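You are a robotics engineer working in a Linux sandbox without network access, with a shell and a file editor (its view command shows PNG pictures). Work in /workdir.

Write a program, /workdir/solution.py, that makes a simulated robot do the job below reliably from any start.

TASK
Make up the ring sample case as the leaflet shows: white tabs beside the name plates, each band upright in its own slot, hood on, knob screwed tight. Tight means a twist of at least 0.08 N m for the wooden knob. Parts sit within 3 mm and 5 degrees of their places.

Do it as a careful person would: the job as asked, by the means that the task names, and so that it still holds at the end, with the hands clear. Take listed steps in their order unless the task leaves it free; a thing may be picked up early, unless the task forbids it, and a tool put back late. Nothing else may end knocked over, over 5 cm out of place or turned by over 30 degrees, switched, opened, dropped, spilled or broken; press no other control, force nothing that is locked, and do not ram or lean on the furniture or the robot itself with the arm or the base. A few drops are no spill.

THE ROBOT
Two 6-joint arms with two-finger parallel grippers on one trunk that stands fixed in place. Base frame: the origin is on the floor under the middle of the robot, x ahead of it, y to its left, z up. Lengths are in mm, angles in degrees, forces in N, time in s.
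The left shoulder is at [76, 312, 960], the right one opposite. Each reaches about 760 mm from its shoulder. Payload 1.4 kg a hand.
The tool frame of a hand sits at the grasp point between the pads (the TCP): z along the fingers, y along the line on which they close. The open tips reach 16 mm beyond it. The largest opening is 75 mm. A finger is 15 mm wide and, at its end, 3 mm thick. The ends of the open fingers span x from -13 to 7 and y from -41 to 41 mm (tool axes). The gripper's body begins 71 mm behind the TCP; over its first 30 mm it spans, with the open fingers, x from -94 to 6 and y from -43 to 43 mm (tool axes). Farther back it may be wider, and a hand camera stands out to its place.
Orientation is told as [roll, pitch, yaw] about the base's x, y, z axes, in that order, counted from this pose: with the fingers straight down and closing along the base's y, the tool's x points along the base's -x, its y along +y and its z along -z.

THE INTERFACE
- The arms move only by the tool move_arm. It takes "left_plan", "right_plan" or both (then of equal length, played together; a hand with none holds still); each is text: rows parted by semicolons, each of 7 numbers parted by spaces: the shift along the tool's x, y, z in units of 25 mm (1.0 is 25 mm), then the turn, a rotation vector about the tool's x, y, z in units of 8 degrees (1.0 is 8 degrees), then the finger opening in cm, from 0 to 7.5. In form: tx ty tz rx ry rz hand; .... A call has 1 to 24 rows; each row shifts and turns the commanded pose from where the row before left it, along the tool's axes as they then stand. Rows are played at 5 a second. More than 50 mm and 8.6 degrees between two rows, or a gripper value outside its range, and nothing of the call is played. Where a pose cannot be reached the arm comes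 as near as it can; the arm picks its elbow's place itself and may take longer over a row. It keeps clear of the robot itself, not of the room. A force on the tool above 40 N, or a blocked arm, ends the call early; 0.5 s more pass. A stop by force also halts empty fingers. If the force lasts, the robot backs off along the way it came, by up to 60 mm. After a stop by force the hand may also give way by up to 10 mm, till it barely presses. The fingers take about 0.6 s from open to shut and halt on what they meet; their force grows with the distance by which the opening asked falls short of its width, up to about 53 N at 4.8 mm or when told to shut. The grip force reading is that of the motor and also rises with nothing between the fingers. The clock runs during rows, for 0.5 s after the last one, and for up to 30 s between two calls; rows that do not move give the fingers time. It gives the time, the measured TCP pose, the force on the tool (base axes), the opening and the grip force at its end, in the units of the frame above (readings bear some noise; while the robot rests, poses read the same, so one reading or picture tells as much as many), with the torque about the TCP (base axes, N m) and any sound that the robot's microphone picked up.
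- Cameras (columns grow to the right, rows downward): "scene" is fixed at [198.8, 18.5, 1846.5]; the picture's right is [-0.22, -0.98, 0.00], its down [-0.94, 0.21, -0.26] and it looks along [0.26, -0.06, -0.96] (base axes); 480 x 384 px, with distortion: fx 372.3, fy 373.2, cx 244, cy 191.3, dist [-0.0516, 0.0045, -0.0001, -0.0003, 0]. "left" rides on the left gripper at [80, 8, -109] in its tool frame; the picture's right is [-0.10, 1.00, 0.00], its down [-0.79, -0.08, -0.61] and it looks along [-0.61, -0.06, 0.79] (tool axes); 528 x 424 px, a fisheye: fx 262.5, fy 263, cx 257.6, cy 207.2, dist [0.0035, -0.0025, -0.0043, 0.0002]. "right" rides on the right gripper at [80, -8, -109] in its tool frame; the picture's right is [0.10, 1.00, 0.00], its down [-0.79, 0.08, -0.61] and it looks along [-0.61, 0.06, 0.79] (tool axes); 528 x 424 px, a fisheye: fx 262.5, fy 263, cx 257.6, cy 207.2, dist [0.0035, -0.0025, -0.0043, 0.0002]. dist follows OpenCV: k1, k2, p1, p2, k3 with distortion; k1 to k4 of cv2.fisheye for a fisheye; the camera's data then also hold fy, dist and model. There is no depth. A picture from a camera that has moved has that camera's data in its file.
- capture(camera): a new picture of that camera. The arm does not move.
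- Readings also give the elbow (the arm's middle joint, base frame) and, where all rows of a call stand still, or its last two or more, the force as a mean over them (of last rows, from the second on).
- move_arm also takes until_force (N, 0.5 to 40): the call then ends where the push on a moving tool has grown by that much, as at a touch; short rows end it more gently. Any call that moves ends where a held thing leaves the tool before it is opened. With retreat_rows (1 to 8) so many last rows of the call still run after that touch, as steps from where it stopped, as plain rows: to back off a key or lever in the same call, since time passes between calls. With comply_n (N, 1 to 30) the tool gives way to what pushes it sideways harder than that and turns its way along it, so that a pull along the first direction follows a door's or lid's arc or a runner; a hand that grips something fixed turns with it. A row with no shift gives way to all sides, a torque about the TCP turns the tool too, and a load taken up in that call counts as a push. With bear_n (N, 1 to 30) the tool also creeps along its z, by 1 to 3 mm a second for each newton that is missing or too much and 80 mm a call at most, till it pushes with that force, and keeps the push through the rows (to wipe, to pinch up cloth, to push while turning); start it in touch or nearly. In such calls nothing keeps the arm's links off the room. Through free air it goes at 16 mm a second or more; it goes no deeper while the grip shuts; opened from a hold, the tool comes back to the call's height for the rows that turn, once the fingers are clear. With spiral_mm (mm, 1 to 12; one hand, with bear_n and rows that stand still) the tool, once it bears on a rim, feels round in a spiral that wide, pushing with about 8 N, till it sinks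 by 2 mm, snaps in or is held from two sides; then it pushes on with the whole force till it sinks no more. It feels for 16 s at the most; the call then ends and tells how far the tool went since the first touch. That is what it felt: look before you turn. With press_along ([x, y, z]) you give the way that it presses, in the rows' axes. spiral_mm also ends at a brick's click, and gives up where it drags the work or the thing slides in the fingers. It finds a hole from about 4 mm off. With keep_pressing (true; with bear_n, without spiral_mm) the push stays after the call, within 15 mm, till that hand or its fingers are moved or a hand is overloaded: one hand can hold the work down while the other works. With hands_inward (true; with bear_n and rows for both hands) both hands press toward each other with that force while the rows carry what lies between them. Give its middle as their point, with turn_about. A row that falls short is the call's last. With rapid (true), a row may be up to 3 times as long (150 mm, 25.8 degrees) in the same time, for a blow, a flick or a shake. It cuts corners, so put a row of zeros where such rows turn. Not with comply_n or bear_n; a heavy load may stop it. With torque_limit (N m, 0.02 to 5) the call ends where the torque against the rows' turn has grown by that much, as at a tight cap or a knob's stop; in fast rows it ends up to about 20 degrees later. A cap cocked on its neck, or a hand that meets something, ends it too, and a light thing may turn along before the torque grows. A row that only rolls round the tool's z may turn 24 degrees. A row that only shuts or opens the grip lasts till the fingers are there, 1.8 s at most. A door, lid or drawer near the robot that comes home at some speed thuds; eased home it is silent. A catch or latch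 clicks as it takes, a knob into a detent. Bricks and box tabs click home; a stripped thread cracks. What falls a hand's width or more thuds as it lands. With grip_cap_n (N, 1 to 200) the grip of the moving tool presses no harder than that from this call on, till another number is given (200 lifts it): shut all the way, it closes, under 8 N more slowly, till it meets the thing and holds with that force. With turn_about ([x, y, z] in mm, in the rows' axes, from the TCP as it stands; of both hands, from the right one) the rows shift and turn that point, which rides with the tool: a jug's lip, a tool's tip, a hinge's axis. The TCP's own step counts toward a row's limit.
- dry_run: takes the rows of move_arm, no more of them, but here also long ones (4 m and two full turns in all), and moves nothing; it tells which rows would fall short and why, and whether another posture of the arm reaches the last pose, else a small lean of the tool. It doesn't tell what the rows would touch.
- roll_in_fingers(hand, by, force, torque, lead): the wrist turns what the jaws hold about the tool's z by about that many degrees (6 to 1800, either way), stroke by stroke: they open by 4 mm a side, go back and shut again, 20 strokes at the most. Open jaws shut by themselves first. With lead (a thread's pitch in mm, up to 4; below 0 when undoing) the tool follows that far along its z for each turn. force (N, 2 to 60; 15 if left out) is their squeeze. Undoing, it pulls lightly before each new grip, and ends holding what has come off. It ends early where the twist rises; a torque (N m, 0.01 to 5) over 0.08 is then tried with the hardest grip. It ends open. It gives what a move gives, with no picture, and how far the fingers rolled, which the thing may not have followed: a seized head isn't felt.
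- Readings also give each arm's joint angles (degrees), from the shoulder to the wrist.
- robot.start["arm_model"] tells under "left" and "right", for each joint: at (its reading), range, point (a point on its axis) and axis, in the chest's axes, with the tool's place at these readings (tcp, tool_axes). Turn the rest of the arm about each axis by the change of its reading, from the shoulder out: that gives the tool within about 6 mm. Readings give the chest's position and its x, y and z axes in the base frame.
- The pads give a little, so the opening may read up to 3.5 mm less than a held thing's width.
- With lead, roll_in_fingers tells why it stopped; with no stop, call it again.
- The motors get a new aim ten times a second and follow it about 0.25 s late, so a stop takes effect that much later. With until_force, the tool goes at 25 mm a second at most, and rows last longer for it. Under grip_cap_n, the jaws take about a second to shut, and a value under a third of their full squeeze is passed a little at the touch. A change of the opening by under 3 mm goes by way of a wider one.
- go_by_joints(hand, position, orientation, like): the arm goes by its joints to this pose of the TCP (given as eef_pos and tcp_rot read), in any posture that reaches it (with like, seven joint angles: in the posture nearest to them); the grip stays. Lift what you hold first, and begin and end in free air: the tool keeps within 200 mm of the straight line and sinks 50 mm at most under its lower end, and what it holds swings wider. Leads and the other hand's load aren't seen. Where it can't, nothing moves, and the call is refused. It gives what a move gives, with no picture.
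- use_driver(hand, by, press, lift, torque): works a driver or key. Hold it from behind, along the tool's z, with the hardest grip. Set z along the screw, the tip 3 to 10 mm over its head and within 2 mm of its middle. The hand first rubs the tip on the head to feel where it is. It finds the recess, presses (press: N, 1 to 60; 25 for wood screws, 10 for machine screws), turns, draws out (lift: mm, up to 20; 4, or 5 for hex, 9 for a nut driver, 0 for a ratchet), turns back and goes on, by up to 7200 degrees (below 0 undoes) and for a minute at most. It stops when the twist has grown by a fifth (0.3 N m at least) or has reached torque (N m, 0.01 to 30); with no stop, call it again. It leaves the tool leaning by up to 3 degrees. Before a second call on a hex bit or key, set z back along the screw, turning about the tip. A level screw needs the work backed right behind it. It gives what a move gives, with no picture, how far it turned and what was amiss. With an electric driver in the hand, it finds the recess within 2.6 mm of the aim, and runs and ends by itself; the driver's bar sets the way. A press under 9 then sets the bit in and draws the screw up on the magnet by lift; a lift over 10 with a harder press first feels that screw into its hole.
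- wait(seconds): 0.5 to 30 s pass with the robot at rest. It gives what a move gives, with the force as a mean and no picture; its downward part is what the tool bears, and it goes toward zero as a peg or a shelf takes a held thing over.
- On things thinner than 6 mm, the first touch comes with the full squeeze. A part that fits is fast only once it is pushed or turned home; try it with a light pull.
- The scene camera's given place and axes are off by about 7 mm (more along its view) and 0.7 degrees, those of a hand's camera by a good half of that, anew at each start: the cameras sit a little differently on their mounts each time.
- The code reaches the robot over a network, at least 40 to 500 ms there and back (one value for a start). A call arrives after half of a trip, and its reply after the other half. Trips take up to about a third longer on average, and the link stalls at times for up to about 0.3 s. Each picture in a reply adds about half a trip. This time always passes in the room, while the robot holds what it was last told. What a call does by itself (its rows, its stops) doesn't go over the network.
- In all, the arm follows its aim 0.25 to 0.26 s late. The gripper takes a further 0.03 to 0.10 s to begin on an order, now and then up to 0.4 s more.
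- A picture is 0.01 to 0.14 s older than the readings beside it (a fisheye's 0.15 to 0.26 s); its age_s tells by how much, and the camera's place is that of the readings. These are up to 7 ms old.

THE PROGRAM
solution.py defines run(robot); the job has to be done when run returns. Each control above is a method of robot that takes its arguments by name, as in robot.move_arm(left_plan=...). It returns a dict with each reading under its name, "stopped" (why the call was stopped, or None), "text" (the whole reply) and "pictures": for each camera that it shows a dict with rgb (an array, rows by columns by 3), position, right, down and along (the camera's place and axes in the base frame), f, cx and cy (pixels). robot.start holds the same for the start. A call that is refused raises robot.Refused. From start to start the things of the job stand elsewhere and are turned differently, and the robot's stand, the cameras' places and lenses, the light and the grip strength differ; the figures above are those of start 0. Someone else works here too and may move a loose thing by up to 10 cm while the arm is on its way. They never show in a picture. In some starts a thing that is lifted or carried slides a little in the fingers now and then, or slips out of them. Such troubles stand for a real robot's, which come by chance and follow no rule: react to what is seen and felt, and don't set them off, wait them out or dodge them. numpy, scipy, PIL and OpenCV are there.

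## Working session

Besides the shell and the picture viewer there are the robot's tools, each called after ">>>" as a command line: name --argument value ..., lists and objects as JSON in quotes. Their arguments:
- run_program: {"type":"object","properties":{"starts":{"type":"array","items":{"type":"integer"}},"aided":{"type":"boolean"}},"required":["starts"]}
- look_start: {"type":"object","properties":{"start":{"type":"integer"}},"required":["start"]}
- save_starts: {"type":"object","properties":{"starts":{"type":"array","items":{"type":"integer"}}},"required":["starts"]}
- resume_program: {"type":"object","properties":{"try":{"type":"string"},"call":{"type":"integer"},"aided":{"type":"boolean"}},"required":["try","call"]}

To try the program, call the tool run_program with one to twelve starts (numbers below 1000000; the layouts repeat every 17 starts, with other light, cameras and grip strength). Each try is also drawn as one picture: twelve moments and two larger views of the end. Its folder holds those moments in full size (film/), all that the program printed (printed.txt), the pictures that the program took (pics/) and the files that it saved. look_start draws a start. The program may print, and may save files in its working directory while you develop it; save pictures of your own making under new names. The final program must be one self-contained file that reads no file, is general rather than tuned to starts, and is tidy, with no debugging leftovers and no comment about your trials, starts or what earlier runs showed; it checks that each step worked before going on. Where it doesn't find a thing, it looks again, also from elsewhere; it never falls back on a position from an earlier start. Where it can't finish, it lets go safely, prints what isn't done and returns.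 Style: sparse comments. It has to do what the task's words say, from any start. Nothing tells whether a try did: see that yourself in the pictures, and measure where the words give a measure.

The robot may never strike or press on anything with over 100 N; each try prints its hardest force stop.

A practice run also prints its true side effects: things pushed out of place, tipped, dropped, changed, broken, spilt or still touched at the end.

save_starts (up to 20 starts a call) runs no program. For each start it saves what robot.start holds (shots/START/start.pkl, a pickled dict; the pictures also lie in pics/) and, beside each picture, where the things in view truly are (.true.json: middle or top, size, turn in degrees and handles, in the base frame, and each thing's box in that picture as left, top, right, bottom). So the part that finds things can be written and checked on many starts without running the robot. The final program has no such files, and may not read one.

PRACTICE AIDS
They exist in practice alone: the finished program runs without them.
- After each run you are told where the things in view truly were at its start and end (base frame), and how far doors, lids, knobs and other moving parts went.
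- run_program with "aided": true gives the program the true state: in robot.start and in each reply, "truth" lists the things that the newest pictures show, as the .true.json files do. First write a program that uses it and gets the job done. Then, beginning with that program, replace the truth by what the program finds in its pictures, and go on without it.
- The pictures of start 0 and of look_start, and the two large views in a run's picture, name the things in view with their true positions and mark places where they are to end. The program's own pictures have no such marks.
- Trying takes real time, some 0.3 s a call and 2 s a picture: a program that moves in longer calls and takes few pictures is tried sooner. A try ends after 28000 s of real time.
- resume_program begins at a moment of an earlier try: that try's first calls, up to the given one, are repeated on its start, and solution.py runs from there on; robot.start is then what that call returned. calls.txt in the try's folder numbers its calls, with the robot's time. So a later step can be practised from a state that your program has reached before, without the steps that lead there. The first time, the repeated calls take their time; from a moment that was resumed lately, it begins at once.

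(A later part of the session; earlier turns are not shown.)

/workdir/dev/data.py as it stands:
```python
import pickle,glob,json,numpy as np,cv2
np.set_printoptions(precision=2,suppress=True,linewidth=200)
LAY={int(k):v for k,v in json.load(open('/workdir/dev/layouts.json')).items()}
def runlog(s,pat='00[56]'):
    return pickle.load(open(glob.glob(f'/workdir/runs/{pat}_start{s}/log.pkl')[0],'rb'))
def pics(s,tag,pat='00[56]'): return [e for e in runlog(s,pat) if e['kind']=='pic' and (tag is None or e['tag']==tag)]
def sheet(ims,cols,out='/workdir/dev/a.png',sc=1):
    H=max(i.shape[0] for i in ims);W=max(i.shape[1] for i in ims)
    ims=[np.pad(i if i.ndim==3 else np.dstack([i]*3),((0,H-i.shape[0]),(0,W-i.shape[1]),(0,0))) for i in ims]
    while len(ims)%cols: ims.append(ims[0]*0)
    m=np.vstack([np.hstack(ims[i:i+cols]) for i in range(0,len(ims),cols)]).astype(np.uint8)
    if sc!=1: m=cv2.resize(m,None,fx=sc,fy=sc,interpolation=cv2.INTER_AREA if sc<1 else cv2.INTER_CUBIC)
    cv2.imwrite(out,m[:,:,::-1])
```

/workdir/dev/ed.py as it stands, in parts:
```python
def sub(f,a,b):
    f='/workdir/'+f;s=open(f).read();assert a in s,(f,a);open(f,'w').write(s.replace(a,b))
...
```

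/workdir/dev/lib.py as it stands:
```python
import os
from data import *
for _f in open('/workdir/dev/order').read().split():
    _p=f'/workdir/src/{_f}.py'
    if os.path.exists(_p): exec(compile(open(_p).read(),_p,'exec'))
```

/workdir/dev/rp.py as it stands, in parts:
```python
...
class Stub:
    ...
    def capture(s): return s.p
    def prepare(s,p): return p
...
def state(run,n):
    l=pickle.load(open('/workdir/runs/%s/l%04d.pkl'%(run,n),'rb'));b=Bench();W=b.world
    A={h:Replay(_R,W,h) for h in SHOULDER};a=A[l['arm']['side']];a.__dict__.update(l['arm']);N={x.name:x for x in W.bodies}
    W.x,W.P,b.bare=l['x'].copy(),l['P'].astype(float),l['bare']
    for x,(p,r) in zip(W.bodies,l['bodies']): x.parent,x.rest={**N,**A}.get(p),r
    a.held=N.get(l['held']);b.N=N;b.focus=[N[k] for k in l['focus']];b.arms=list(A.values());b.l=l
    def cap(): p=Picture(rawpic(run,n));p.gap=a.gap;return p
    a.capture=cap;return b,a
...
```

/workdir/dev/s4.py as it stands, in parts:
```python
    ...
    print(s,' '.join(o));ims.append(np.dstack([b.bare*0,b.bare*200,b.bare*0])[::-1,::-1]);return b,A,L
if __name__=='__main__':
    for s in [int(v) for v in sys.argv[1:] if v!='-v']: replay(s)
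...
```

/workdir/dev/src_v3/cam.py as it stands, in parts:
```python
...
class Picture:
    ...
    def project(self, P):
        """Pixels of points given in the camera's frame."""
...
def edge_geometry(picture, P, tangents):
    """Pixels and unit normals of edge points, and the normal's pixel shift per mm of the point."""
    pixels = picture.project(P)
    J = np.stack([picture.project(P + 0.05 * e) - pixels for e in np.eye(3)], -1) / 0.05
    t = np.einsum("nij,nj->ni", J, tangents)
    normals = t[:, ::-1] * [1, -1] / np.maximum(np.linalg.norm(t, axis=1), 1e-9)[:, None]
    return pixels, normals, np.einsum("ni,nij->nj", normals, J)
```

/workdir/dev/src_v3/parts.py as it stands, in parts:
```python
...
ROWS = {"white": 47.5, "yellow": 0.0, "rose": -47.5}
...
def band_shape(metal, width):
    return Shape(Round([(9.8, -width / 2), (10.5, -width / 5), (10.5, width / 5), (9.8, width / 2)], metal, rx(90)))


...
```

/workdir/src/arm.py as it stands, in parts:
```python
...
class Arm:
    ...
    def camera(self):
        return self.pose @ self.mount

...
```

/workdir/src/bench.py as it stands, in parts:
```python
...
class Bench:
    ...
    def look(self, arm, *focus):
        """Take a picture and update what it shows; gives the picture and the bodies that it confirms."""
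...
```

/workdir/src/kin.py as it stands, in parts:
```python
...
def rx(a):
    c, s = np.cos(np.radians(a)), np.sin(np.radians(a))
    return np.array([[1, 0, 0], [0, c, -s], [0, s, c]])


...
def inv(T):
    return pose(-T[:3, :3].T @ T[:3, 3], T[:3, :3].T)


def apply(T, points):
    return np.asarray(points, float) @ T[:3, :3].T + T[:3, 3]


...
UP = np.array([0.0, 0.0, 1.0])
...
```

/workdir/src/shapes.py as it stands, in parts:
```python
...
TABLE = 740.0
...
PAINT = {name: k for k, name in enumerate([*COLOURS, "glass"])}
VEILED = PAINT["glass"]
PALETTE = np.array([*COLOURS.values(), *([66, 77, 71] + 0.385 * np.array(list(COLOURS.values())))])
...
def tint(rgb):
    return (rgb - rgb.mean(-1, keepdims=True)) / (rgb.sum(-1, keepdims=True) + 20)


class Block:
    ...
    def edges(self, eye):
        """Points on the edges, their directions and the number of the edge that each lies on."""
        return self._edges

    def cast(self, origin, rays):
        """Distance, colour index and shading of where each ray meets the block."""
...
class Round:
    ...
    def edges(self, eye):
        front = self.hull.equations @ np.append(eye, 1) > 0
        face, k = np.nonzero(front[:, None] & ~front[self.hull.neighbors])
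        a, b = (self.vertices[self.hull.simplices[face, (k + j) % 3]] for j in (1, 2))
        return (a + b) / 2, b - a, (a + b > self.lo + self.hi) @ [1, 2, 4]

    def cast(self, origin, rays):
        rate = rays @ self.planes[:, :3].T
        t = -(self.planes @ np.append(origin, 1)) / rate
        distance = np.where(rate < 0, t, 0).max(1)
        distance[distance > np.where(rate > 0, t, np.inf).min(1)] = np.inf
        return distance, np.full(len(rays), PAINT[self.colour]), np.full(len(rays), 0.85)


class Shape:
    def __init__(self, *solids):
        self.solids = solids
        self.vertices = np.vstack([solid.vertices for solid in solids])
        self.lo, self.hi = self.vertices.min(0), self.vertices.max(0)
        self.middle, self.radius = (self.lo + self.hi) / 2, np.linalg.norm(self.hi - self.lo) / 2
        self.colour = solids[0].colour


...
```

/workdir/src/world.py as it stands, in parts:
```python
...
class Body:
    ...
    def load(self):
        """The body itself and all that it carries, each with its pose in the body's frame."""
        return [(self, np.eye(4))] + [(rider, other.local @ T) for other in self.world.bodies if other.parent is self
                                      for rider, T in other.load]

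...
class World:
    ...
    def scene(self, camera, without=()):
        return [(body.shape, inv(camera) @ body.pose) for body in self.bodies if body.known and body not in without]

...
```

>>> run_program --starts '[68,69,70,71,72,73,74,75,76,79,80,81]' --aided true

```text
start 68: the program ran to its end; ended at 420 s after 241 calls; force stops 0; side effects: none; picture: runs/021_start68/film.png
truly, at the start (base frame, mm): wooden case base middle [467.0, 6.0, 750.0], turned -86.0 degrees; blue velvet bar middle [401.0, 269.0, 750.0], turned -102.0 degrees; rose gold name plate middle [579.0, -316.0, 760.0], turned -91.0 degrees; medium rose gold band middle [601.0, 366.0, 756.0], turned -100.0 degrees; wide rose gold band middle [539.0, 259.0, 756.0], turned -100.0 degrees; red velvet bar middle [342.0, 375.0, 750.0], turned -89.0 degrees; yellow gold name plate middle [581.0, -220.0, 760.0], turned -91.0 degrees; medium yellow gold band middle [550.0, 316.0, 756.0], turned -100.0 degrees; wide yellow gold band middle [518.0, 380.0, 756.0], turned -100.0 degrees; green velvet bar middle [750.0, 341.0, 750.0], turned 106.0 degrees; white gold name plate middle [580.0, -268.0, 760.0], turned -91.0 degrees; medium white gold band middle [498.0, 266.0, 756.0], turned -100.0 degrees; wide white gold band middle [591.0, 309.0, 756.0], turned -100.0 degrees; clear hood middle [430.0, -240.0, 768.0], turned -104.0 degrees; wooden knob middle [560.0, -156.0, 752.0], turned -70.0 degrees; pink box middle [408.0, -510.0, 752.0], turned -96.0 degrees
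truly, at the end (base frame, mm): wooden case base middle [467.0, 6.0, 750.0], turned -86.0 degrees; blue velvet bar middle [406.0, 156.0, 756.0], turned -95.0 degrees; rose gold name plate middle [579.0, -316.0, 760.0], turned -91.0 degrees; narrow rose gold band middle [508.0, 323.0, 756.0], turned -100.0 degrees; medium rose gold band middle [601.0, 366.0, 756.0], turned -100.0 degrees; wide rose gold band middle [539.0, 259.0, 756.0], turned -100.0 degrees; red velvet bar middle [467.0, -12.0, 762.0], turned -86.0 degrees; yellow gold name plate middle [581.0, -220.0, 760.0], turned -91.0 degrees; narrow yellow gold band middle [581.0, 252.0, 756.0], turned -100.0 degrees; medium yellow gold band middle [550.0, 316.0, 756.0], turned -100.0 degrees; wide yellow gold band middle [518.0, 380.0, 756.0], turned -100.0 degrees; green velvet bar middle [514.0, -9.0, 762.0], turned -86.0 degrees; white gold name plate middle [580.0, -268.0, 760.0], turned -91.0 degrees; narrow white gold band middle [560.0, 373.0, 756.0], turned -100.0 degrees; medium white gold band middle [498.0, 266.0, 756.0], turned -100.0 degrees; wide white gold band middle [591.0, 309.0, 756.0], turned -100.0 degrees

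start 69: the program ran to its end; ended at 2026 s after 1101 calls; force stops 0; side effects: none; picture: runs/021_start69/film.png
truly, at the start (base frame, mm): wooden case base middle [486.0, -14.0, 750.0], turned -80.0 degrees; blue velvet bar middle [372.0, 229.0, 750.0], turned 73.0 degrees; rose gold name plate middle [571.0, -374.0, 760.0], turned -86.0 degrees; narrow rose gold band middle [493.0, 200.0, 756.0], turned -89.0 degrees; medium rose gold band middle [576.0, 259.0, 756.0], turned -89.0 degrees; wide rose gold band middle [536.0, 143.0, 756.0], turned -89.0 degrees; red velvet bar middle [279.0, 161.0, 750.0], turned 90.0 degrees; yellow gold name plate middle [565.0, -278.0, 760.0], turned -86.0 degrees; narrow yellow gold band middle [578.0, 143.0, 756.0], turned -89.0 degrees; medium yellow gold band middle [535.0, 201.0, 756.0], turned -89.0 degrees; wide yellow gold band middle [492.0, 258.0, 756.0], turned -89.0 degrees; green velvet bar middle [714.0, 243.0, 750.0], turned 136.0 degrees; white gold name plate middle [568.0, -326.0, 760.0], turned -86.0 degrees; narrow white gold band middle [534.0, 259.0, 756.0], turned -89.0 degrees; medium white gold band middle [494.0, 142.0, 756.0], turned -89.0 degrees; wide white gold band middle [577.0, 201.0, 756.0], turned -89.0 degrees
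truly, at the end (base frame, mm): wooden case base middle [489.0, -16.0, 750.0], turned -81.0 degrees; blue velvet bar middle [445.0, -42.0, 762.0], turned -81.0 degrees; rose gold name plate middle [489.0, -161.0, 755.0], turned -84.0 degrees; narrow rose gold band middle [501.0, 200.0, 755.0], turned -75.0 degrees; medium rose gold band middle [444.0, -42.0, 774.0], turned -171.0 degrees; wide rose gold band middle [489.0, 52.0, 770.0], turned 140.0 degrees; red velvet bar middle [492.0, -34.0, 762.0], turned -81.0 degrees; yellow gold name plate middle [478.0, 48.0, 766.0], turned -80.0 degrees; narrow yellow gold band middle [486.0, 5.0, 773.0], turned 9.0 degrees; medium yellow gold band middle [497.0, 107.0, 743.0], turned 109.0 degrees; wide yellow gold band middle [496.0, -65.0, 776.0], turned 51.0 degrees; green velvet bar middle [538.0, -28.0, 762.0], turned -81.0 degrees; white gold name plate middle [528.0, 55.0, 769.0], turned -84.0 degrees; narrow white gold band middle [516.0, 115.0, 750.0], turned 20.0 degrees; medium white gold band middle [537.0, -28.0, 773.0], turned 10.0 degrees; wide white gold band middle [544.0, -67.0, 773.0], turned -171.0 degrees

start 70: the program ran to its end; ended at 1240 s after 652 calls; force stops 0; side effects: none; picture: runs/021_start70/film.png
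truly, at the start (base frame, mm): wooden case base middle [279.0, 8.0, 750.0], turned 178.0 degrees; blue velvet bar middle [244.0, 193.0, 750.0], turned -86.0 degrees; rose gold name plate middle [450.0, -237.0, 760.0], turned -74.0 degrees; narrow rose gold band middle [406.0, 245.0, 756.0], turned -96.0 degrees; medium rose gold band middle [496.0, 294.0, 756.0], turned -96.0 degrees; wide rose gold band middle [442.0, 183.0, 756.0], turned -96.0 degrees; red velvet bar middle [299.0, 351.0, 750.0], turned -77.0 degrees; yellow gold name plate middle [424.0, -145.0, 760.0], turned -74.0 degrees; medium yellow gold band middle [448.0, 241.0, 756.0], turned -96.0 degrees; wide yellow gold band middle [412.0, 303.0, 756.0], turned -96.0 degrees; green velvet bar middle [323.0, 176.0, 750.0], turned -89.0 degrees; white gold name plate middle [437.0, -191.0, 760.0], turned -74.0 degrees; narrow white gold band middle [454.0, 299.0, 756.0], turned -96.0 degrees; medium white gold band middle [400.0, 188.0, 756.0], turned -96.0 degrees; wide white gold band middle [490.0, 236.0, 756.0], turned -96.0 degrees; clear hood middle [264.0, -227.0, 768.0], turned -82.0 degrees
truly, at the end (base frame, mm): wooden case base middle [279.0, 8.0, 750.0], turned 178.0 degrees; blue velvet bar middle [262.0, 57.0, 762.0], turned 178.0 degrees; rose gold name plate middle [345.0, 53.0, 766.0], turned 178.0 degrees; narrow rose gold band middle [339.0, 147.0, 741.0], turned -44.0 degrees; medium rose gold band middle [262.0, 58.0, 773.0], turned 88.0 degrees; wide rose gold band middle [231.0, 57.0, 776.0], turned -53.0 degrees; red velvet bar middle [260.0, 9.0, 762.0], turned 178.0 degrees; yellow gold name plate middle [345.0, 6.0, 766.0], turned 178.0 degrees; narrow yellow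 gold band middle [291.0, 13.0, 773.0], turned 80.0 degrees; medium yellow gold band middle [269.0, 6.0, 775.0], turned -77.0 degrees; wide yellow gold band middle [221.0, 11.0, 773.0], turned -92.0 degrees; green velvet bar middle [258.0, -38.0, 762.0], turned 178.0 degrees; white gold name plate middle [342.0, -41.0, 766.0], turned 178.0 degrees; narrow white gold band middle [297.0, -40.0, 773.0], turned -92.0 degrees; medium white gold band middle [390.0, 188.0, 757.0], turned -112.0 degrees; wide white gold band middle [218.0, -36.0, 774.0], turned -92.0 degrees

start 71: the program ran to its end; ended at 682 s after 336 calls; force stops 0; side effects: sc rose2 is still touched; picture: runs/021_start71/film.png
truly, at the start (base frame, mm): wooden case base middle [498.0, -17.0, 750.0], turned 1.0 degrees; blue velvet bar middle [489.0, 358.0, 750.0], turned 4.0 degrees; rose gold name plate middle [548.0, -378.0, 760.0], turned -95.0 degrees; narrow rose gold band middle [514.0, 205.0, 756.0], turned -94.0 degrees; medium rose gold band middle [602.0, 256.0, 756.0], turned -94.0 degrees; wide rose gold band middle [551.0, 144.0, 756.0], turned -94.0 degrees; red velvet bar middle [366.0, 266.0, 750.0], turned 24.0 degrees; yellow gold name plate middle [557.0, -282.0, 760.0], turned -95.0 degrees; medium yellow gold band middle [556.0, 202.0, 756.0], turned -94.0 degrees; wide yellow gold band middle [518.0, 263.0, 756.0], turned -94.0 degrees; green velvet bar middle [325.0, 147.0, 750.0], turned 37.0 degrees; white gold name plate middle [553.0, -330.0, 760.0], turned -95.0 degrees; narrow white gold band middle [560.0, 260.0, 756.0], turned -94.0 degrees; medium white gold band middle [509.0, 147.0, 756.0], turned -94.0 degrees; wide white gold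 band middle [598.0, 199.0, 756.0], turned -94.0 degrees; clear hood middle [387.0, -234.0, 768.0], turned 160.0 degrees
truly, at the end (base frame, mm): wooden case base middle [498.0, -17.0, 750.0], turned 0.0 degrees; blue velvet bar middle [516.0, -64.0, 762.0], turned 1.0 degrees; rose gold name plate middle [457.0, -129.0, 754.0], turned -19.0 degrees; wide rose gold band middle [552.0, 144.0, 787.0], turned -95.0 degrees; red velvet bar middle [516.0, -16.0, 762.0], turned 0.0 degrees; yellow gold name plate middle [432.0, -18.0, 766.0], turned 0.0 degrees; narrow yellow gold band middle [593.0, 141.0, 757.0], turned -94.0 degrees; medium yellow gold band middle [556.0, 202.0, 757.0], turned -94.0 degrees; wide yellow gold band middle [518.0, 263.0, 757.0], turned -94.0 degrees; green velvet bar middle [516.0, 30.0, 762.0], turned 1.0 degrees; white gold name plate middle [433.0, 29.0, 766.0], turned 0.0 degrees; medium white gold band middle [509.0, 147.0, 757.0], turned -94.0 degrees; wide white gold band middle [598.0, 199.0, 757.0], turned -94.0 degrees; clear hood middle [387.0, -234.0, 768.0], turned 160.0 degrees; wooden knob middle [568.0, -140.0, 752.0], turned 89.0 degrees; black drying rack middle [556.0, 202.0, 747.0], turned -94.0 degrees

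start 72: the program ran to its end; ended at 1785 s after 936 calls; force stops 0; side effects: none; picture: runs/021_start72/film.png
truly, at the start (base frame, mm): wooden case base middle [474.0, 16.0, 750.0], turned 180.0 degrees; blue velvet bar middle [435.0, 196.0, 750.0], turned 100.0 degrees; rose gold name plate middle [565.0, -328.0, 760.0], turned -118.0 degrees; wide rose gold band middle [574.0, 184.0, 756.0], turned -106.0 degrees; red velvet bar middle [356.0, 223.0, 750.0], turned 90.0 degrees; yellow gold name plate middle [611.0, -244.0, 760.0], turned -118.0 degrees; medium yellow gold band middle [590.0, 240.0, 756.0], turned -106.0 degrees; wide yellow gold band middle [565.0, 308.0, 756.0], turned -106.0 degrees; green velvet bar middle [397.0, 423.0, 750.0], turned 24.0 degrees; white gold name plate middle [588.0, -286.0, 760.0], turned -118.0 degrees; medium white gold band middle [534.0, 196.0, 756.0], turned -106.0 degrees; wide white gold band middle [630.0, 229.0, 756.0], turned -106.0 degrees; clear hood middle [435.0, -312.0, 768.0], turned 83.0 degrees; wooden knob middle [434.0, -163.0, 752.0], turned 112.0 degrees; slotted strip middle [588.0, -286.0, 747.0], turned -118.0 degrees; pink box middle [408.0, -510.0, 752.0], turned -96.0 degrees
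truly, at the end (base frame, mm): wooden case base middle [475.0, 15.0, 750.0], turned 179.0 degrees; blue velvet bar middle [456.0, 63.0, 762.0], turned 179.0 degrees; rose gold name plate middle [535.0, 45.0, 762.0], turned 153.0 degrees; narrow rose gold band middle [496.0, 62.0, 773.0], turned -91.0 degrees; medium rose gold band middle [464.0, 61.0, 775.0], turned -49.0 degrees; wide rose gold band middle [416.0, 63.0, 774.0], turned -91.0 degrees; red velvet bar middle [457.0, 16.0, 762.0], turned 180.0 degrees; yellow gold name plate middle [541.0, 2.0, 762.0], turned -180.0 degrees; narrow yellow gold band middle [492.0, 14.0, 773.0], turned -74.0 degrees; medium yellow gold band middle [457.0, 15.0, 773.0], turned -90.0 degrees; wide yellow gold band middle [417.0, 15.0, 773.0], turned 89.0 degrees; green velvet bar middle [455.0, -31.0, 762.0], turned 179.0 degrees; white gold name plate middle [575.0, -279.0, 756.0], turned -119.0 degrees; narrow white gold band middle [495.0, -32.0, 774.0], turned 89.0 degrees; medium white gold band middle [446.0, -34.0, 775.0], turned -120.0 degrees; wide white gold band middle [416.0, -30.0, 774.0], turned -91.0 degrees

start 73: the program ran to its end; ended at 1751 s after 898 calls; force stops 0; side effects: none; picture: runs/021_start73/film.png
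truly, at the start (base frame, mm): wooden case base middle [351.0, 24.0, 750.0], turned 156.0 degrees; blue velvet bar middle [296.0, 236.0, 750.0], turned -84.0 degrees; rose gold name plate middle [562.0, -208.0, 760.0], turned -86.0 degrees; medium rose gold band middle [536.0, 303.0, 756.0], turned -87.0 degrees; wide rose gold band middle [500.0, 185.0, 756.0], turned -87.0 degrees; red velvet bar middle [544.0, 377.0, 750.0], turned 165.0 degrees; yellow gold name plate middle [555.0, -112.0, 760.0], turned -86.0 degrees; medium yellow gold band middle [497.0, 243.0, 756.0], turned -87.0 degrees; wide yellow gold band middle [452.0, 299.0, 756.0], turned -87.0 degrees; green velvet bar middle [390.0, 296.0, 750.0], turned -79.0 degrees; white gold name plate middle [559.0, -160.0, 760.0], turned -86.0 degrees; medium white gold band middle [458.0, 183.0, 756.0], turned -87.0 degrees; wide white gold band middle [539.0, 245.0, 756.0], turned -87.0 degrees; clear hood middle [305.0, -229.0, 768.0], turned 69.0 degrees; wooden knob middle [464.0, -152.0, 752.0], turned 24.0 degrees; slotted strip middle [559.0, -160.0, 747.0], turned -86.0 degrees
truly, at the end (base frame, mm): wooden case base middle [352.0, 24.0, 750.0], turned 155.0 degrees; blue velvet bar middle [355.0, 74.0, 762.0], turned 155.0 degrees; rose gold name plate middle [482.0, -130.0, 742.0], turned 68.0 degrees; narrow rose gold band middle [392.0, 57.0, 773.0], turned 65.0 degrees; medium rose gold band middle [423.0, 221.0, 743.0], turned 58.0 degrees; wide rose gold band middle [319.0, 91.0, 774.0], turned 65.0 degrees; red velvet bar middle [334.0, 32.0, 762.0], turned 155.0 degrees; yellow gold name plate middle [411.0, -4.0, 766.0], turned 156.0 degrees; narrow yellow gold band middle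 [468.0, 116.0, 751.0], turned -176.0 degrees; medium yellow gold band middle [335.0, 32.0, 773.0], turned -114.0 degrees; wide yellow gold band middle [298.0, 48.0, 774.0], turned -115.0 degrees; green velvet bar middle [315.0, -10.0, 762.0], turned 156.0 degrees; white gold name plate middle [514.0, -128.0, 754.0], turned -118.0 degrees; narrow white gold band middle [352.0, -26.0, 773.0], turned -114.0 degrees; medium white gold band middle [315.0, -11.0, 774.0], turned -114.0 degrees; wide white gold band middle [279.0, 7.0, 774.0], turned -114.0 degrees

start 74: the program ran to its end; ended at 543 s after 288 calls; force stops 0; side effects: none; picture: runs/021_start74/film.png
truly, at the start (base frame, mm): wooden case base middle [360.0, 136.0, 750.0], turned 178.0 degrees; blue velvet bar middle [295.0, 299.0, 750.0], turned -48.0 degrees; rose gold name plate middle [498.0, -161.0, 760.0], turned -77.0 degrees; narrow rose gold band middle [420.0, 382.0, 756.0], turned -88.0 degrees; medium rose gold band middle [501.0, 443.0, 756.0], turned -88.0 degrees; wide rose gold band middle [464.0, 326.0, 756.0], turned -88.0 degrees; red velvet bar middle [251.0, 445.0, 750.0], turned -123.0 degrees; yellow gold name plate middle [477.0, -68.0, 760.0], turned -77.0 degrees; medium yellow gold band middle [462.0, 384.0, 756.0], turned -88.0 degrees; wide yellow gold band middle [417.0, 440.0, 756.0], turned -88.0 degrees; green velvet bar middle [411.0, 538.0, 750.0], turned 162.0 degrees; white gold name plate middle [488.0, -114.0, 760.0], turned -77.0 degrees; medium white gold band middle [422.0, 324.0, 756.0], turned -88.0 degrees; wide white gold band middle [504.0, 385.0, 756.0], turned -88.0 degrees; clear hood middle [303.0, -139.0, 768.0],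 turned -81.0 degrees; wooden knob middle [507.0, 19.0, 752.0], turned -134.0 degrees
truly, at the end (base frame, mm): wooden case base middle [361.0, 136.0, 750.0], turned 178.0 degrees; blue velvet bar middle [340.0, 184.0, 766.0], turned 178.0 degrees; rose gold name plate middle [498.0, -161.0, 760.0], turned -77.0 degrees; narrow rose gold band middle [420.0, 382.0, 756.0], turned -88.0 degrees; medium rose gold band middle [501.0, 443.0, 756.0], turned -88.0 degrees; wide rose gold band middle [464.0, 326.0, 756.0], turned -88.0 degrees; red velvet bar middle [342.0, 136.0, 762.0], turned 178.0 degrees; yellow gold name plate middle [477.0, -68.0, 760.0], turned -77.0 degrees; medium yellow gold band middle [462.0, 384.0, 756.0], turned -88.0 degrees; wide yellow gold band middle [417.0, 440.0, 756.0], turned -88.0 degrees; green velvet bar middle [341.0, 89.0, 762.0], turned 178.0 degrees; white gold name plate middle [488.0, -114.0, 760.0], turned -77.0 degrees; narrow white gold band middle [459.0, 442.0, 756.0], turned -88.0 degrees; medium white gold band middle [422.0, 324.0, 756.0], turned -88.0 degrees; wide white gold band middle [504.0, 385.0, 756.0], turned -88.0 degrees; clear hood middle [303.0, -139.0, 768.0], turned -81.0 degrees

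start 75: the program ran to its end; ended at 288 s after 145 calls; force stops 0; side effects: none; picture: runs/021_start75/film.png
truly, at the start (base frame, mm): wooden case base middle [306.0, 49.0, 750.0], turned -102.0 degrees; blue velvet bar middle [275.0, 284.0, 750.0], turned -106.0 degrees; rose gold name plate middle [501.0, -268.0, 760.0], turned -73.0 degrees; narrow rose gold band middle [381.0, 268.0, 756.0], turned -80.0 degrees; medium rose gold band middle [454.0, 340.0, 756.0], turned -80.0 degrees; wide rose gold band middle [432.0, 219.0, 756.0], turned -80.0 degrees; red velvet bar middle [198.0, 277.0, 750.0], turned 83.0 degrees; yellow gold name plate middle [473.0, -176.0, 760.0], turned -73.0 degrees; medium yellow gold band middle [422.0, 276.0, 756.0], turned -80.0 degrees; wide yellow gold band middle [371.0, 326.0, 756.0], turned -80.0 degrees; green velvet bar middle [248.0, 389.0, 750.0], turned 3.0 degrees; white gold name plate middle [487.0, -222.0, 760.0], turned -73.0 degrees; narrow white gold band middle [412.0, 333.0, 756.0], turned -80.0 degrees; medium white gold band middle [391.0, 211.0, 756.0], turned -80.0 degrees; wide white gold band middle [464.0, 283.0, 756.0], turned -80.0 degrees; clear hood middle [278.0, -222.0, 768.0], turned -75.0 degrees
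truly, at the end (base frame, mm): wooden case base middle [306.0, 49.0, 750.0], turned -102.0 degrees; blue velvet bar middle [275.0, 284.0, 750.0], turned -106.0 degrees; rose gold name plate middle [501.0, -268.0, 760.0], turned -73.0 degrees; narrow rose gold band middle [381.0, 268.0, 756.0], turned -80.0 degrees; medium rose gold band middle [454.0, 340.0, 756.0], turned -80.0 degrees; wide rose gold band middle [432.0, 219.0, 756.0], turned -80.0 degrees; red velvet bar middle [198.0, 277.0, 750.0], turned 83.0 degrees; yellow gold name plate middle [473.0, -176.0, 760.0], turned -73.0 degrees; medium yellow gold band middle [422.0, 276.0, 756.0], turned -80.0 degrees; wide yellow gold band middle [371.0, 326.0, 756.0], turned -80.0 degrees; green velvet bar middle [321.0, 124.0, 770.0], turned -73.0 degrees; white gold name plate middle [487.0, -222.0, 760.0], turned -73.0 degrees; narrow white gold band middle [412.0, 333.0, 756.0], turned -80.0 degrees; medium white gold band middle [391.0, 211.0, 756.0], turned -80.0 degrees; wide white gold band middle [464.0, 283.0, 756.0], turned -80.0 degrees; clear hood middle [278.0, -222.0, 768.0], turned -75.0 degrees
truly, parts that move: mailer left back ear turns from 90 (shut) to 0 (open) degrees: 0 at the start, 0 to 0 on the way, 0 at the end

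start 76: the program ran to its end; ended at 1280 s after 651 calls; force stops 0; side effects: none; picture: runs/021_start76/film.png
truly, at the start (base frame, mm): wooden case base middle [395.0, 105.0, 750.0], turned 74.0 degrees; blue velvet bar middle [383.0, 442.0, 750.0], turned -88.0 degrees; rose gold name plate middle [525.0, -198.0, 760.0], turned -94.0 degrees; medium rose gold band middle [571.0, 421.0, 756.0], turned -86.0 degrees; wide rose gold band middle [537.0, 302.0, 756.0], turned -86.0 degrees; red velvet bar middle [297.0, 443.0, 750.0], turned 72.0 degrees; yellow gold name plate middle [532.0, -102.0, 760.0], turned -94.0 degrees; medium yellow gold band middle [533.0, 360.0, 756.0], turned -86.0 degrees; wide yellow gold band middle [487.0, 415.0, 756.0], turned -86.0 degrees; green velvet bar middle [381.0, 302.0, 750.0], turned -96.0 degrees; white gold name plate middle [528.0, -150.0, 760.0], turned -94.0 degrees; medium white gold band middle [495.0, 299.0, 756.0], turned -86.0 degrees; wide white gold band middle [575.0, 363.0, 756.0], turned -86.0 degrees; clear hood middle [367.0, -161.0, 768.0], turned 83.0 degrees; wooden knob middle [548.0, 22.0, 752.0], turned 18.0 degrees; slotted strip middle [528.0, -150.0, 747.0], turned -94.0 degrees
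truly, at the end (base frame, mm): wooden case base middle [395.0, 105.0, 750.0], turned 74.0 degrees; blue velvet bar middle [445.0, 111.0, 762.0], turned 75.0 degrees; rose gold name plate middle [486.0, -147.0, 742.0], turned -53.0 degrees; medium rose gold band middle [450.0, 119.0, 775.0], turned 17.0 degrees; wide rose gold band middle [513.0, 262.0, 751.0], turned -65.0 degrees; red velvet bar middle [400.0, 124.0, 762.0], turned 74.0 degrees; yellow gold name plate middle [518.0, -95.0, 768.0], turned -80.0 degrees; medium yellow gold band middle [399.0, 124.0, 773.0], turned -16.0 degrees; wide yellow gold band middle [410.0, 163.0, 773.0], turned -16.0 degrees; green velvet bar middle [354.0, 137.0, 762.0], turned 74.0 degrees; white gold name plate middle [528.0, -150.0, 760.0], turned -94.0 degrees; narrow white gold band middle [345.0, 98.0, 773.0], turned -15.0 degrees; medium white gold band middle [422.0, 209.0, 749.0], turned 11.0 degrees; wide white gold band middle [365.0, 175.0, 774.0], turned -15.0 degrees; clear hood middle [399.0, 95.0, 788.0], turned 74.0 degrees; wooden knob middle [548.0, 22.0, 752.0], turned 18.0 degrees

start 79: the program ran to its end; ended at 3425 s after 1822 calls; force stops 0; side effects: none; picture: runs/021_start79/film.png
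truly, at the start (base frame, mm): wooden case base middle [417.0, 71.0, 750.0], turned -99.0 degrees; blue velvet bar middle [373.0, 305.0, 750.0], turned -90.0 degrees; rose gold name plate middle [542.0, -231.0, 760.0], turned -104.0 degrees; narrow rose gold band middle [504.0, 286.0, 756.0], turned -88.0 degrees; wide rose gold band middle [548.0, 230.0, 756.0], turned -88.0 degrees; red velvet bar middle [313.0, 266.0, 750.0], turned -88.0 degrees; yellow gold name plate middle [565.0, -138.0, 760.0], turned -104.0 degrees; medium yellow gold band middle [546.0, 287.0, 756.0], turned -88.0 degrees; wide yellow gold band middle [502.0, 344.0, 756.0], turned -88.0 degrees; green velvet bar middle [430.0, 288.0, 750.0], turned 95.0 degrees; white gold name plate middle [554.0, -184.0, 760.0], turned -104.0 degrees; medium white gold band middle [506.0, 228.0, 756.0], turned -88.0 degrees; wide white gold band middle [588.0, 289.0, 756.0], turned -88.0 degrees; clear hood middle [393.0, -207.0, 768.0], turned -108.0 degrees; wooden knob middle [556.0, 76.0, 752.0], turned 126.0 degrees; slotted strip middle [554.0, -184.0, 747.0], turned -104.0 degrees
truly, at the end (base frame, mm): wooden case base middle [425.0, 84.0, 750.0], turned -101.0 degrees; blue velvet bar middle [375.0, 74.0, 762.0], turned -101.0 degrees; rose gold name plate middle [404.0, 154.0, 762.0], turned -101.0 degrees; medium rose gold band middle [590.0, 346.0, 757.0], turned -70.0 degrees; wide rose gold band middle [368.0, 34.0, 773.0], turned 168.0 degrees; red velvet bar middle [423.0, 66.0, 762.0], turned -101.0 degrees; yellow gold name plate middle [438.0, 148.0, 766.0], turned -103.0 degrees; medium yellow gold band middle [423.0, 66.0, 773.0], turned 171.0 degrees; wide yellow gold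 band middle [416.0, 27.0, 773.0], turned -11.0 degrees; green velvet bar middle [467.0, 56.0, 762.0], turned -101.0 degrees; white gold name plate middle [479.0, 142.0, 774.0], turned -100.0 degrees; narrow white gold band middle [539.0, 289.0, 755.0], turned -4.0 degrees; medium white gold band middle [506.0, 229.0, 757.0], turned -87.0 degrees; wide white gold band middle [460.0, 16.0, 773.0], turned 169.0 degrees; clear hood middle [388.0, -57.0, 784.0], turned -99.0 degrees; wooden knob middle [556.0, 76.0, 752.0], turned 126.0 degrees

start 80: the program ran to its end; ended at 1171 s after 592 calls; force stops 0; side effects: none; picture: runs/021_start80/film.png
truly, at the start (base frame, mm): wooden case base middle [440.0, -23.0, 750.0], turned 164.0 degrees; blue velvet bar middle [331.0, 240.0, 750.0], turned -90.0 degrees; rose gold name plate middle [479.0, -332.0, 760.0], turned -124.0 degrees; narrow rose gold band middle [400.0, 241.0, 756.0], turned -96.0 degrees; medium rose gold band middle [490.0, 290.0, 756.0], turned -96.0 degrees; wide rose gold band middle [436.0, 179.0, 756.0], turned -96.0 degrees; red velvet bar middle [259.0, 176.0, 750.0], turned 95.0 degrees; yellow gold name plate middle [533.0, -253.0, 760.0], turned -124.0 degrees; narrow yellow gold band middle [478.0, 174.0, 756.0], turned -96.0 degrees; medium yellow gold band middle [442.0, 236.0, 756.0], turned -96.0 degrees; wide yellow gold band middle [406.0, 298.0, 756.0], turned -96.0 degrees; green velvet bar middle [250.0, 31.0, 750.0], turned -85.0 degrees; white gold name plate middle [506.0, -292.0, 760.0], turned -124.0 degrees; narrow white gold band middle [448.0, 294.0, 756.0], turned -96.0 degrees; medium white gold band middle [395.0, 183.0, 756.0], turned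 -96.0 degrees; wide white gold band middle [484.0, 232.0, 756.0], turned -96.0 degrees
truly, at the end (base frame, mm): wooden case base middle [440.0, -22.0, 750.0], turned 164.0 degrees; blue velvet bar middle [434.0, 28.0, 762.0], turned 164.0 degrees; rose gold name plate middle [515.0, 5.0, 766.0], turned 164.0 degrees; medium rose gold band middle [434.0, 28.0, 774.0], turned -106.0 degrees; wide rose gold band middle [395.0, 38.0, 774.0], turned 73.0 degrees; red velvet bar middle [421.0, -17.0, 762.0], turned 164.0 degrees; yellow gold name plate middle [503.0, -40.0, 766.0], turned 164.0 degrees; medium yellow gold band middle [454.0, 98.0, 743.0], turned -145.0 degrees; wide yellow gold band middle [382.0, -6.0, 774.0], turned -107.0 degrees; green velvet bar middle [408.0, -62.0, 762.0], turned 164.0 degrees; white gold name plate middle [489.0, -86.0, 766.0], turned 164.0 degrees; narrow white gold band middle [462.0, 73.0, 741.0], turned 120.0 degrees; medium white gold band middle [407.0, -21.0, 783.0], turned 105.0 degrees; wide white gold band middle [370.0, -51.0, 774.0], turned 74.0 degrees; clear hood middle [441.0, -18.0, 785.0], turned -17.0 degrees; wooden knob middle [540.0, -181.0, 752.0], turned -5.0 degrees
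truly, parts that move: mailer left inner wall turns from 90 (shut) to 0 (open) degrees: 0 at the start, 0 to 0 on the way, 0 at the end

start 81: the program ran to its end; ended at 2184 s after 1142 calls; force stops 0; side effects: sc hood is still touched; picture: runs/021_start81/film.png
truly, at the start (base frame, mm): wooden case base middle [438.0, -14.0, 750.0], turned -89.0 degrees; blue velvet bar middle [376.0, 375.0, 750.0], turned 10.0 degrees; rose gold name plate middle [459.0, -357.0, 760.0], turned -105.0 degrees; medium rose gold band middle [522.0, 254.0, 756.0], turned -87.0 degrees; wide rose gold band middle [485.0, 136.0, 756.0], turned -87.0 degrees; red velvet bar middle [275.0, 245.0, 750.0], turned 156.0 degrees; yellow gold name plate middle [484.0, -264.0, 760.0], turned -105.0 degrees; medium yellow gold band middle [482.0, 194.0, 756.0], turned -87.0 degrees; wide yellow gold band middle [438.0, 250.0, 756.0], turned -87.0 degrees; green velvet bar middle [378.0, 209.0, 750.0], turned -95.0 degrees; white gold name plate middle [472.0, -310.0, 760.0], turned -105.0 degrees; medium white gold band middle [443.0, 134.0, 756.0], turned -87.0 degrees; wide white gold band middle [524.0, 196.0, 756.0], turned -87.0 degrees; clear hood middle [338.0, -255.0, 768.0], turned -89.0 degrees; wooden knob middle [461.0, -161.0, 752.0], turned 13.0 degrees; slotted strip middle [472.0, -310.0, 747.0], turned -105.0 degrees
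truly, at the end (base frame, mm): wooden case base middle [444.0, -11.0, 750.0], turned -88.0 degrees; blue velvet bar middle [397.0, -31.0, 762.0], turned -88.0 degrees; rose gold name plate middle [394.0, 52.0, 766.0], turned -89.0 degrees; narrow rose gold band middle [402.0, 16.0, 783.0], turned -2.0 degrees; medium rose gold band middle [513.0, 253.0, 757.0], turned -103.0 degrees; wide rose gold band middle [399.0, -71.0, 774.0], turned 1.0 degrees; red velvet bar middle [443.0, -30.0, 762.0], turned -88.0 degrees; yellow gold name plate middle [411.0, 111.0, 742.0], turned -174.0 degrees; narrow yellow gold band middle [431.0, 32.0, 769.0], turned 6.0 degrees; medium yellow gold band middle [484.0, 127.0, 757.0], turned -54.0 degrees; wide yellow gold band middle [444.0, -70.0, 774.0], turned 1.0 degrees; green velvet bar middle [491.0, -30.0, 762.0], turned -88.0 degrees; white gold name plate middle [489.0, 55.0, 766.0], turned -88.0 degrees; narrow white gold band middle [491.0, 10.0, 773.0], turned 2.0 degrees; medium white gold band middle [490.0, -30.0, 773.0], turned 2.0 degrees; wide white gold band middle [492.0, -70.0, 774.0], turned 2.0 degrees
```

```bash
cd /workdir/dev && cat > dr.py <<'E'
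from rp import *
from data import sheet
def drops(prefix='021'):
    out=[]
    for f in sorted(glob.glob('/workdir/runs/%s_*/drops.pkl'%prefix)):
        run=f.split('/')[3]
        for d in pickle.load(open(f,'rb')):
            t=[x for ts in d['truth'] for x in ts if x['name'].replace(' name','').replace(' velvet','').endswith(d['name'])]
            d['t']=t[-1] if t else None;d['run']=run;out.append(d)
    return out
if __name__=='__main__':
    D=drops();ims=[]
    for i,d in enumerate(D):
        t=d['t']
        if not t: print(i,'none');continue
        c=np.array(t['centre']);print('%d:%s %s z%d t%d d%d'%(i,d['run'][-2:],''.join(w[0] for w in d['name'].split() if w!='gold'),c[2]-740,t['tilt'],np.linalg.norm((c-d['last'][:3,3])[:2])),end=' | ')
        b,a=state(d['run'],d['ns'][1]);p=a.prepare(a.capture());u=p.project(apply(inv(a.camera),c));r=40 if 'gold' in d['name'] else 120 if 'bar' in d['name'] else 200
        im=cv2.resize(cv2.getRectSubPix(np.clip(p.rgb*1.2,0,255).astype(np.uint8),(2*r,2*r),tuple(map(float,u))),(140,140),interpolation=cv2.INTER_CUBIC)
        cv2.putText(im,str(i),(2,12),0,.45,(255,255,0));ims.append(im)
    sheet(ims,11,sc=1)
E
OMP_NUM_THREADS=1 python dr.py; echo; grep -h -A12 Traceback ../runs/021_*/out.txt | grep -v "^    \|spy" | tail -12 | cut -c1-150
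```

```text
0:68 bb z16 t6 d106 | 1:69 wp z30 t19 d10 | 2:69 rp z15 t90 d149 | 3:69 wrb z31 t90 d39 | 4:69 mrb z34 t90 d7 | 5:69 nrb z15 t0 d35 | 6:69 wyb z36 t0 d9 | 7:69 myb z3 t0 d103 | 8:69 mwb z33 t90 d9 | 9:69 nwb z10 t112 d31 | 10 none
11:70 wrb z36 t0 d15 | 12:70 nrb z1 t180 d114 | 13:70 wyb z33 t90 d9 | 14:70 myb z35 t0 d14 | 15:70 nyb z33 t0 d15 | 16:70 mwb z17 t180 d39 | 17:70 h z28 t0 d50 | 18 none
19:71 gb z10 t0 d85 | 20:71 rp z14 t0 d53 | 21:72 bb z10 t0 d37 | 22:72 wp z16 t90 d114 | 23:72 yp z22 t90 d12 | 24:72 wrb z33 t90 d2 | 25:72 mrb z35 t0 d7 | 26:72 wwb z33 t90 d4 | 27:72 mwb z35 t180 d6 | 28 none
29:73 bb z10 t0 d4 | 30:73 wp z14 t0 d39 | 31:73 rp z2 t90 d71 | 32:73 wrb z34 t90 d4 | 33:73 mrb z3 t0 d130 | 34:73 nrb z33 t90 d4 | 35:73 nyb z11 t90 d25 | 36:73 wwb z34 t90 d4 | 37:73 h z28 t0 d56 | 38 none
39:74 bb z16 t6 d23 | 40:74 bb z26 t4 d5 | 41:75 gb z30 t0 d55 | 42:76 wp z20 t0 d36 | 43:76 yp z28 t0 d42 | 44:76 rp z2 t90 d38 | 45:76 wrb z11 t90 d38 | 46:76 mrb z35 t0 d8 | 47:76 nrb z33 t90 d3 | 48:76 wyb z33 t90 d5 | 49:76 nyb z28 t136 d53 | 50:76 mwb z9 t43 d70 | 51 none
52 none
53:79 wp z34 t0 d15 | 54:79 rp z22 t90 d4 | 55:79 mrb z17 t0 d126 | 56:79 nrb z16 t81 d17 | 57:79 myb z33 t90 d10 | 58:79 nyb z1 t180 d57 | 59:79 mwb z17 t90 d19 | 60:79 nwb z15 t180 d44 | 61 none
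62:80 myb z3 t0 d73 | 63:80 mwb z43 t90 d22 | 64:80 nwb z1 t180 d54 | 65 none
66:81 mrb z17 t180 d13 | 67:81 nrb z43 t90 d3 | 68:81 myb z17 t0 d61 | 69:81 nyb z33 t180 d14 | 70 none

Traceback (most recent call last):
  File "solution.py", line 1827, in run
  File "solution.py", line 1746, in run
  File "solution.py", line 1860, in _work
  File "solution.py", line 1776, in g
  File "solution.py", line 1631, in install
```

View /workdir/dev/a.png

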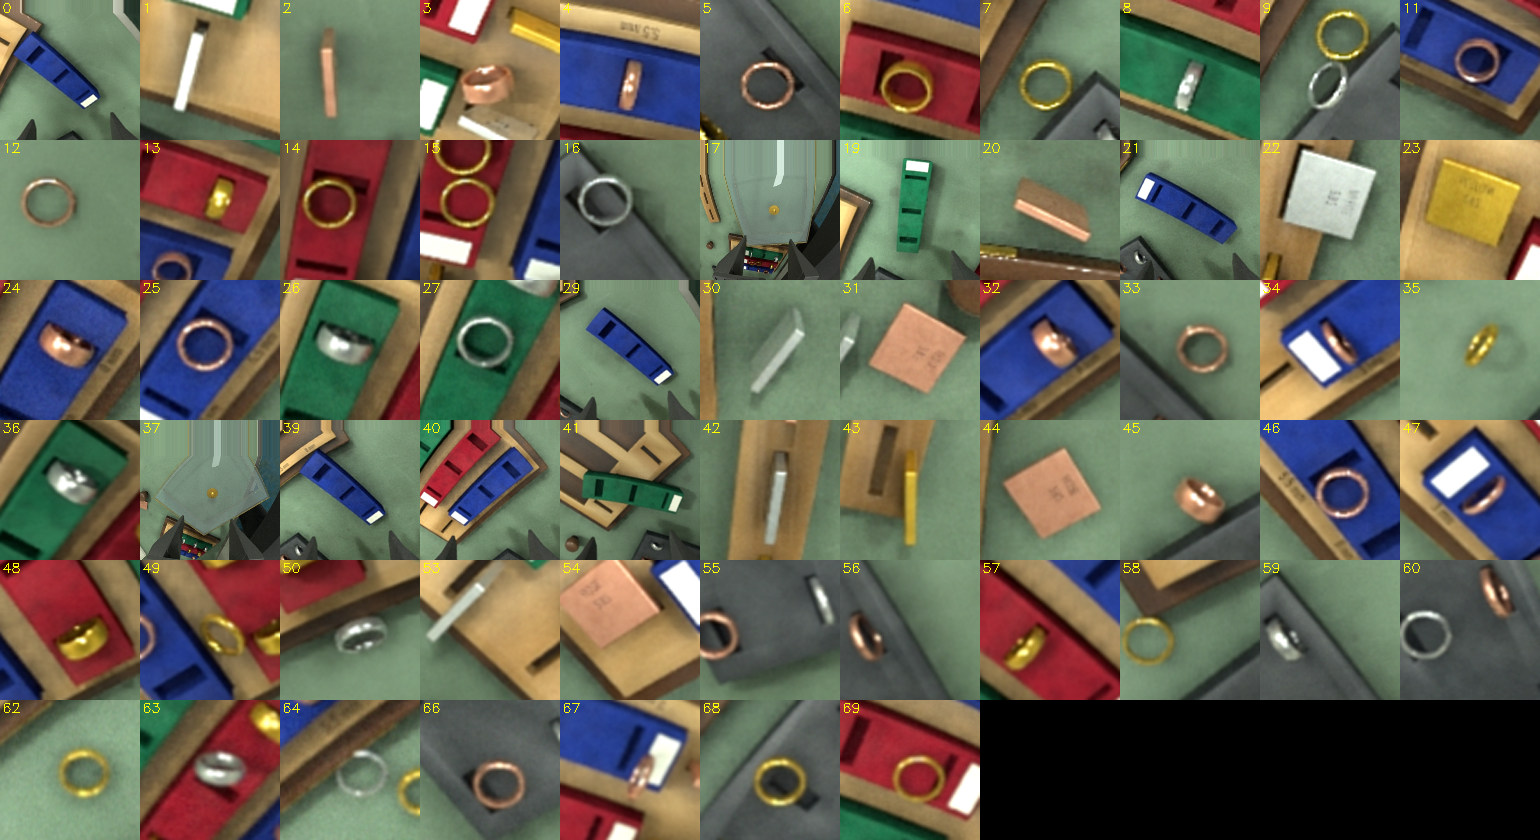

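```bash
cd /workdir/dev && cat > ../src/locate.py <<'E'


# ------------------------------------------------------------ fallen parts

def hues(rgb):
    """Colours as tint and brightness, weighted so that shade counts little."""
    return np.float32(tint(rgb) + 0.025 * np.log(rgb.sum(-1, keepdims=True) + 20))


@cache
def surface(shape):
    """Points spread over a shape's visible surface, with their area vectors and colour indices."""
    rng, rows = np.random.default_rng(0), []
    for solid in shape.solids:
        if solid.colour == "glass":
            points, tangents, _ = solid.edges(None)
            rows += [(point, 8 * UP, PAINT["brass"]) for point in points[tangents[:, 2] == 0]]
            continue
        hull = ConvexHull(solid.vertices)
        a, b, c = np.moveaxis(hull.points[hull.simplices], 1, 0)
        patch = shape.radius / 5 if shape.radius < 25 else 0.5 * min(shape.radius, 60)
        k = np.searchsorted(np.cumsum(np.linalg.norm(np.cross(b - a, c - a), axis=1)) / 2, np.arange(0, hull.area - 1, patch))
        points = np.einsum("ni,nij->nj", rng.dirichlet([1, 1, 1], len(k)), hull.points[hull.simplices[k]])
        normals = hull.equations[k, :3]
        paints = np.where(normals[:, 2] > 0.99, solid.cast(1e4 * UP, (points - 1e4 * UP) / 1e4 + 1e-12)[1], PAINT[solid.colour])
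        keep = (paints != PAINT["hollow"]) & (np.hypot(points[:, 0], points[:, 2]) >= shape.bore)
        rows += zip(points[keep], patch * normals[keep], paints[keep])
    return [np.array(column) for column in zip(*rows)]


class Clue:
    """How much each pixel of a picture looks like a missing part rather than like what is known to be there."""

    def __init__(self, picture, camera, scene, shape):
        self.picture, self.camera, self.shape = picture, camera, shape
        size = picture.usable.shape
        rays = picture.rays(np.indices(size)[::-1].reshape(2, -1).T)
        depth, paint, colour = cast(scene, rays, through_glass=False)
        rays = rays @ camera[:3, :3].T
        depth = np.minimum(depth, (camera[2, 3] - TABLE) / np.maximum(-rays[:, 2], 0.1))
        self.points, self.depth = camera[:3, 3] + depth[:, None] * rays, np.float32(depth).reshape(size)
        paint = paint.reshape(size)
        metal = np.isin(paint % VEILED, [PAINT[name] for name in (*ROWS, "brass")])
        self.valid = np.float32((picture.usable > 0) & (rays[:, 2] < -0.5).reshape(size) & ~ndimage.binary_dilation(metal, iterations=2))
        expected = hues(cv2.GaussianBlur(np.float32(colour).reshape(*size, 3), (0, 0), 1.3))
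        odd = hues(cv2.GaussianBlur(picture.rgb, (0, 0), 0.8)) - expected
        for k in np.unique(paint[self.valid > 0]):
            odd[paint == k] -= np.clip(np.median(odd[(paint == k) & (self.valid > 0)], 0), -0.03, 0.03)
        coarse = np.where(self.valid[::8, ::8, None] > 0, odd[::8, ::8], 0)
        odd -= cv2.resize(ndimage.median_filter(coarse, (13, 13, 1)), size[::-1])
        leeway = np.linalg.norm(cv2.morphologyEx(expected, cv2.MORPH_GRADIENT, np.ones((3, 3))), axis=2)
        self.maps = {}
        for k in np.unique(surface(shape)[2]):
            toward = hues(PALETTE[k]) - expected
            contrast = np.linalg.norm(toward, axis=2) + 1e-3
            lead = np.sum(odd * toward, 2) / contrast
            aside = np.sqrt(np.maximum(np.sum(odd ** 2, 2) - lead ** 2, 0))
            self.maps[k] = self.valid * np.clip((lead - 0.4 * aside - 0.3 * leeway - 0.12 * contrast) / (0.4 * contrast + 0.005), 0, 1)
E
echo "kin cam grip shapes parts world arm find locate bench plan job" > order
python - <<'E'
from ed import *
sub('src/shapes.py','''    def __init__(self, *solids):
        self.solids = solids
''','''    def __init__(self, *solids, bore=0.0):
        self.solids, self.bore = solids, bore
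''')
sub('src/parts.py','metal, rx(90)))','metal, rx(90)), bore=8.6)')
E
cat > d1.py <<'E'
from dr import *
D=drops();ims=[];v=int(sys.argv[1]);t0=time.time()
for i in map(int,sys.argv[2:]):
    d=D[i];b,a=state(d['run'],d['ns'][v]);p,_=b.look(a);x=b.N[d['name']]
    C=Clue(p,a.camera,b.world.scene(a.camera),x.shape);E=np.max(list(C.maps.values()),0)
    im=np.clip(p.rgb*(.35+.35*C.valid[...,None]),0,255);im=im*(1-E[...,None])+E[...,None]*[255,0,255]
    if d['t']: u=p.project(apply(inv(a.camera),np.array(d['t']['centre'])));cv2.circle(im,(int(u[0]),int(u[1])),28,(255,255,0))
    ims.append(im[:330,40:490])
print(time.time()-t0,[(d['name']) for d in D if not d['t']]);sheet(ims,4,sc=.85)
E
OMP_NUM_THREADS=1 python d1.py 0 0 3 17 28 30 49 50 53 60 64 65 12
```

```text
8.933126211166382 ['hood', 'knob', 'hood', 'knob', 'hood', 'hood', 'hood', 'hood', 'hood']
```

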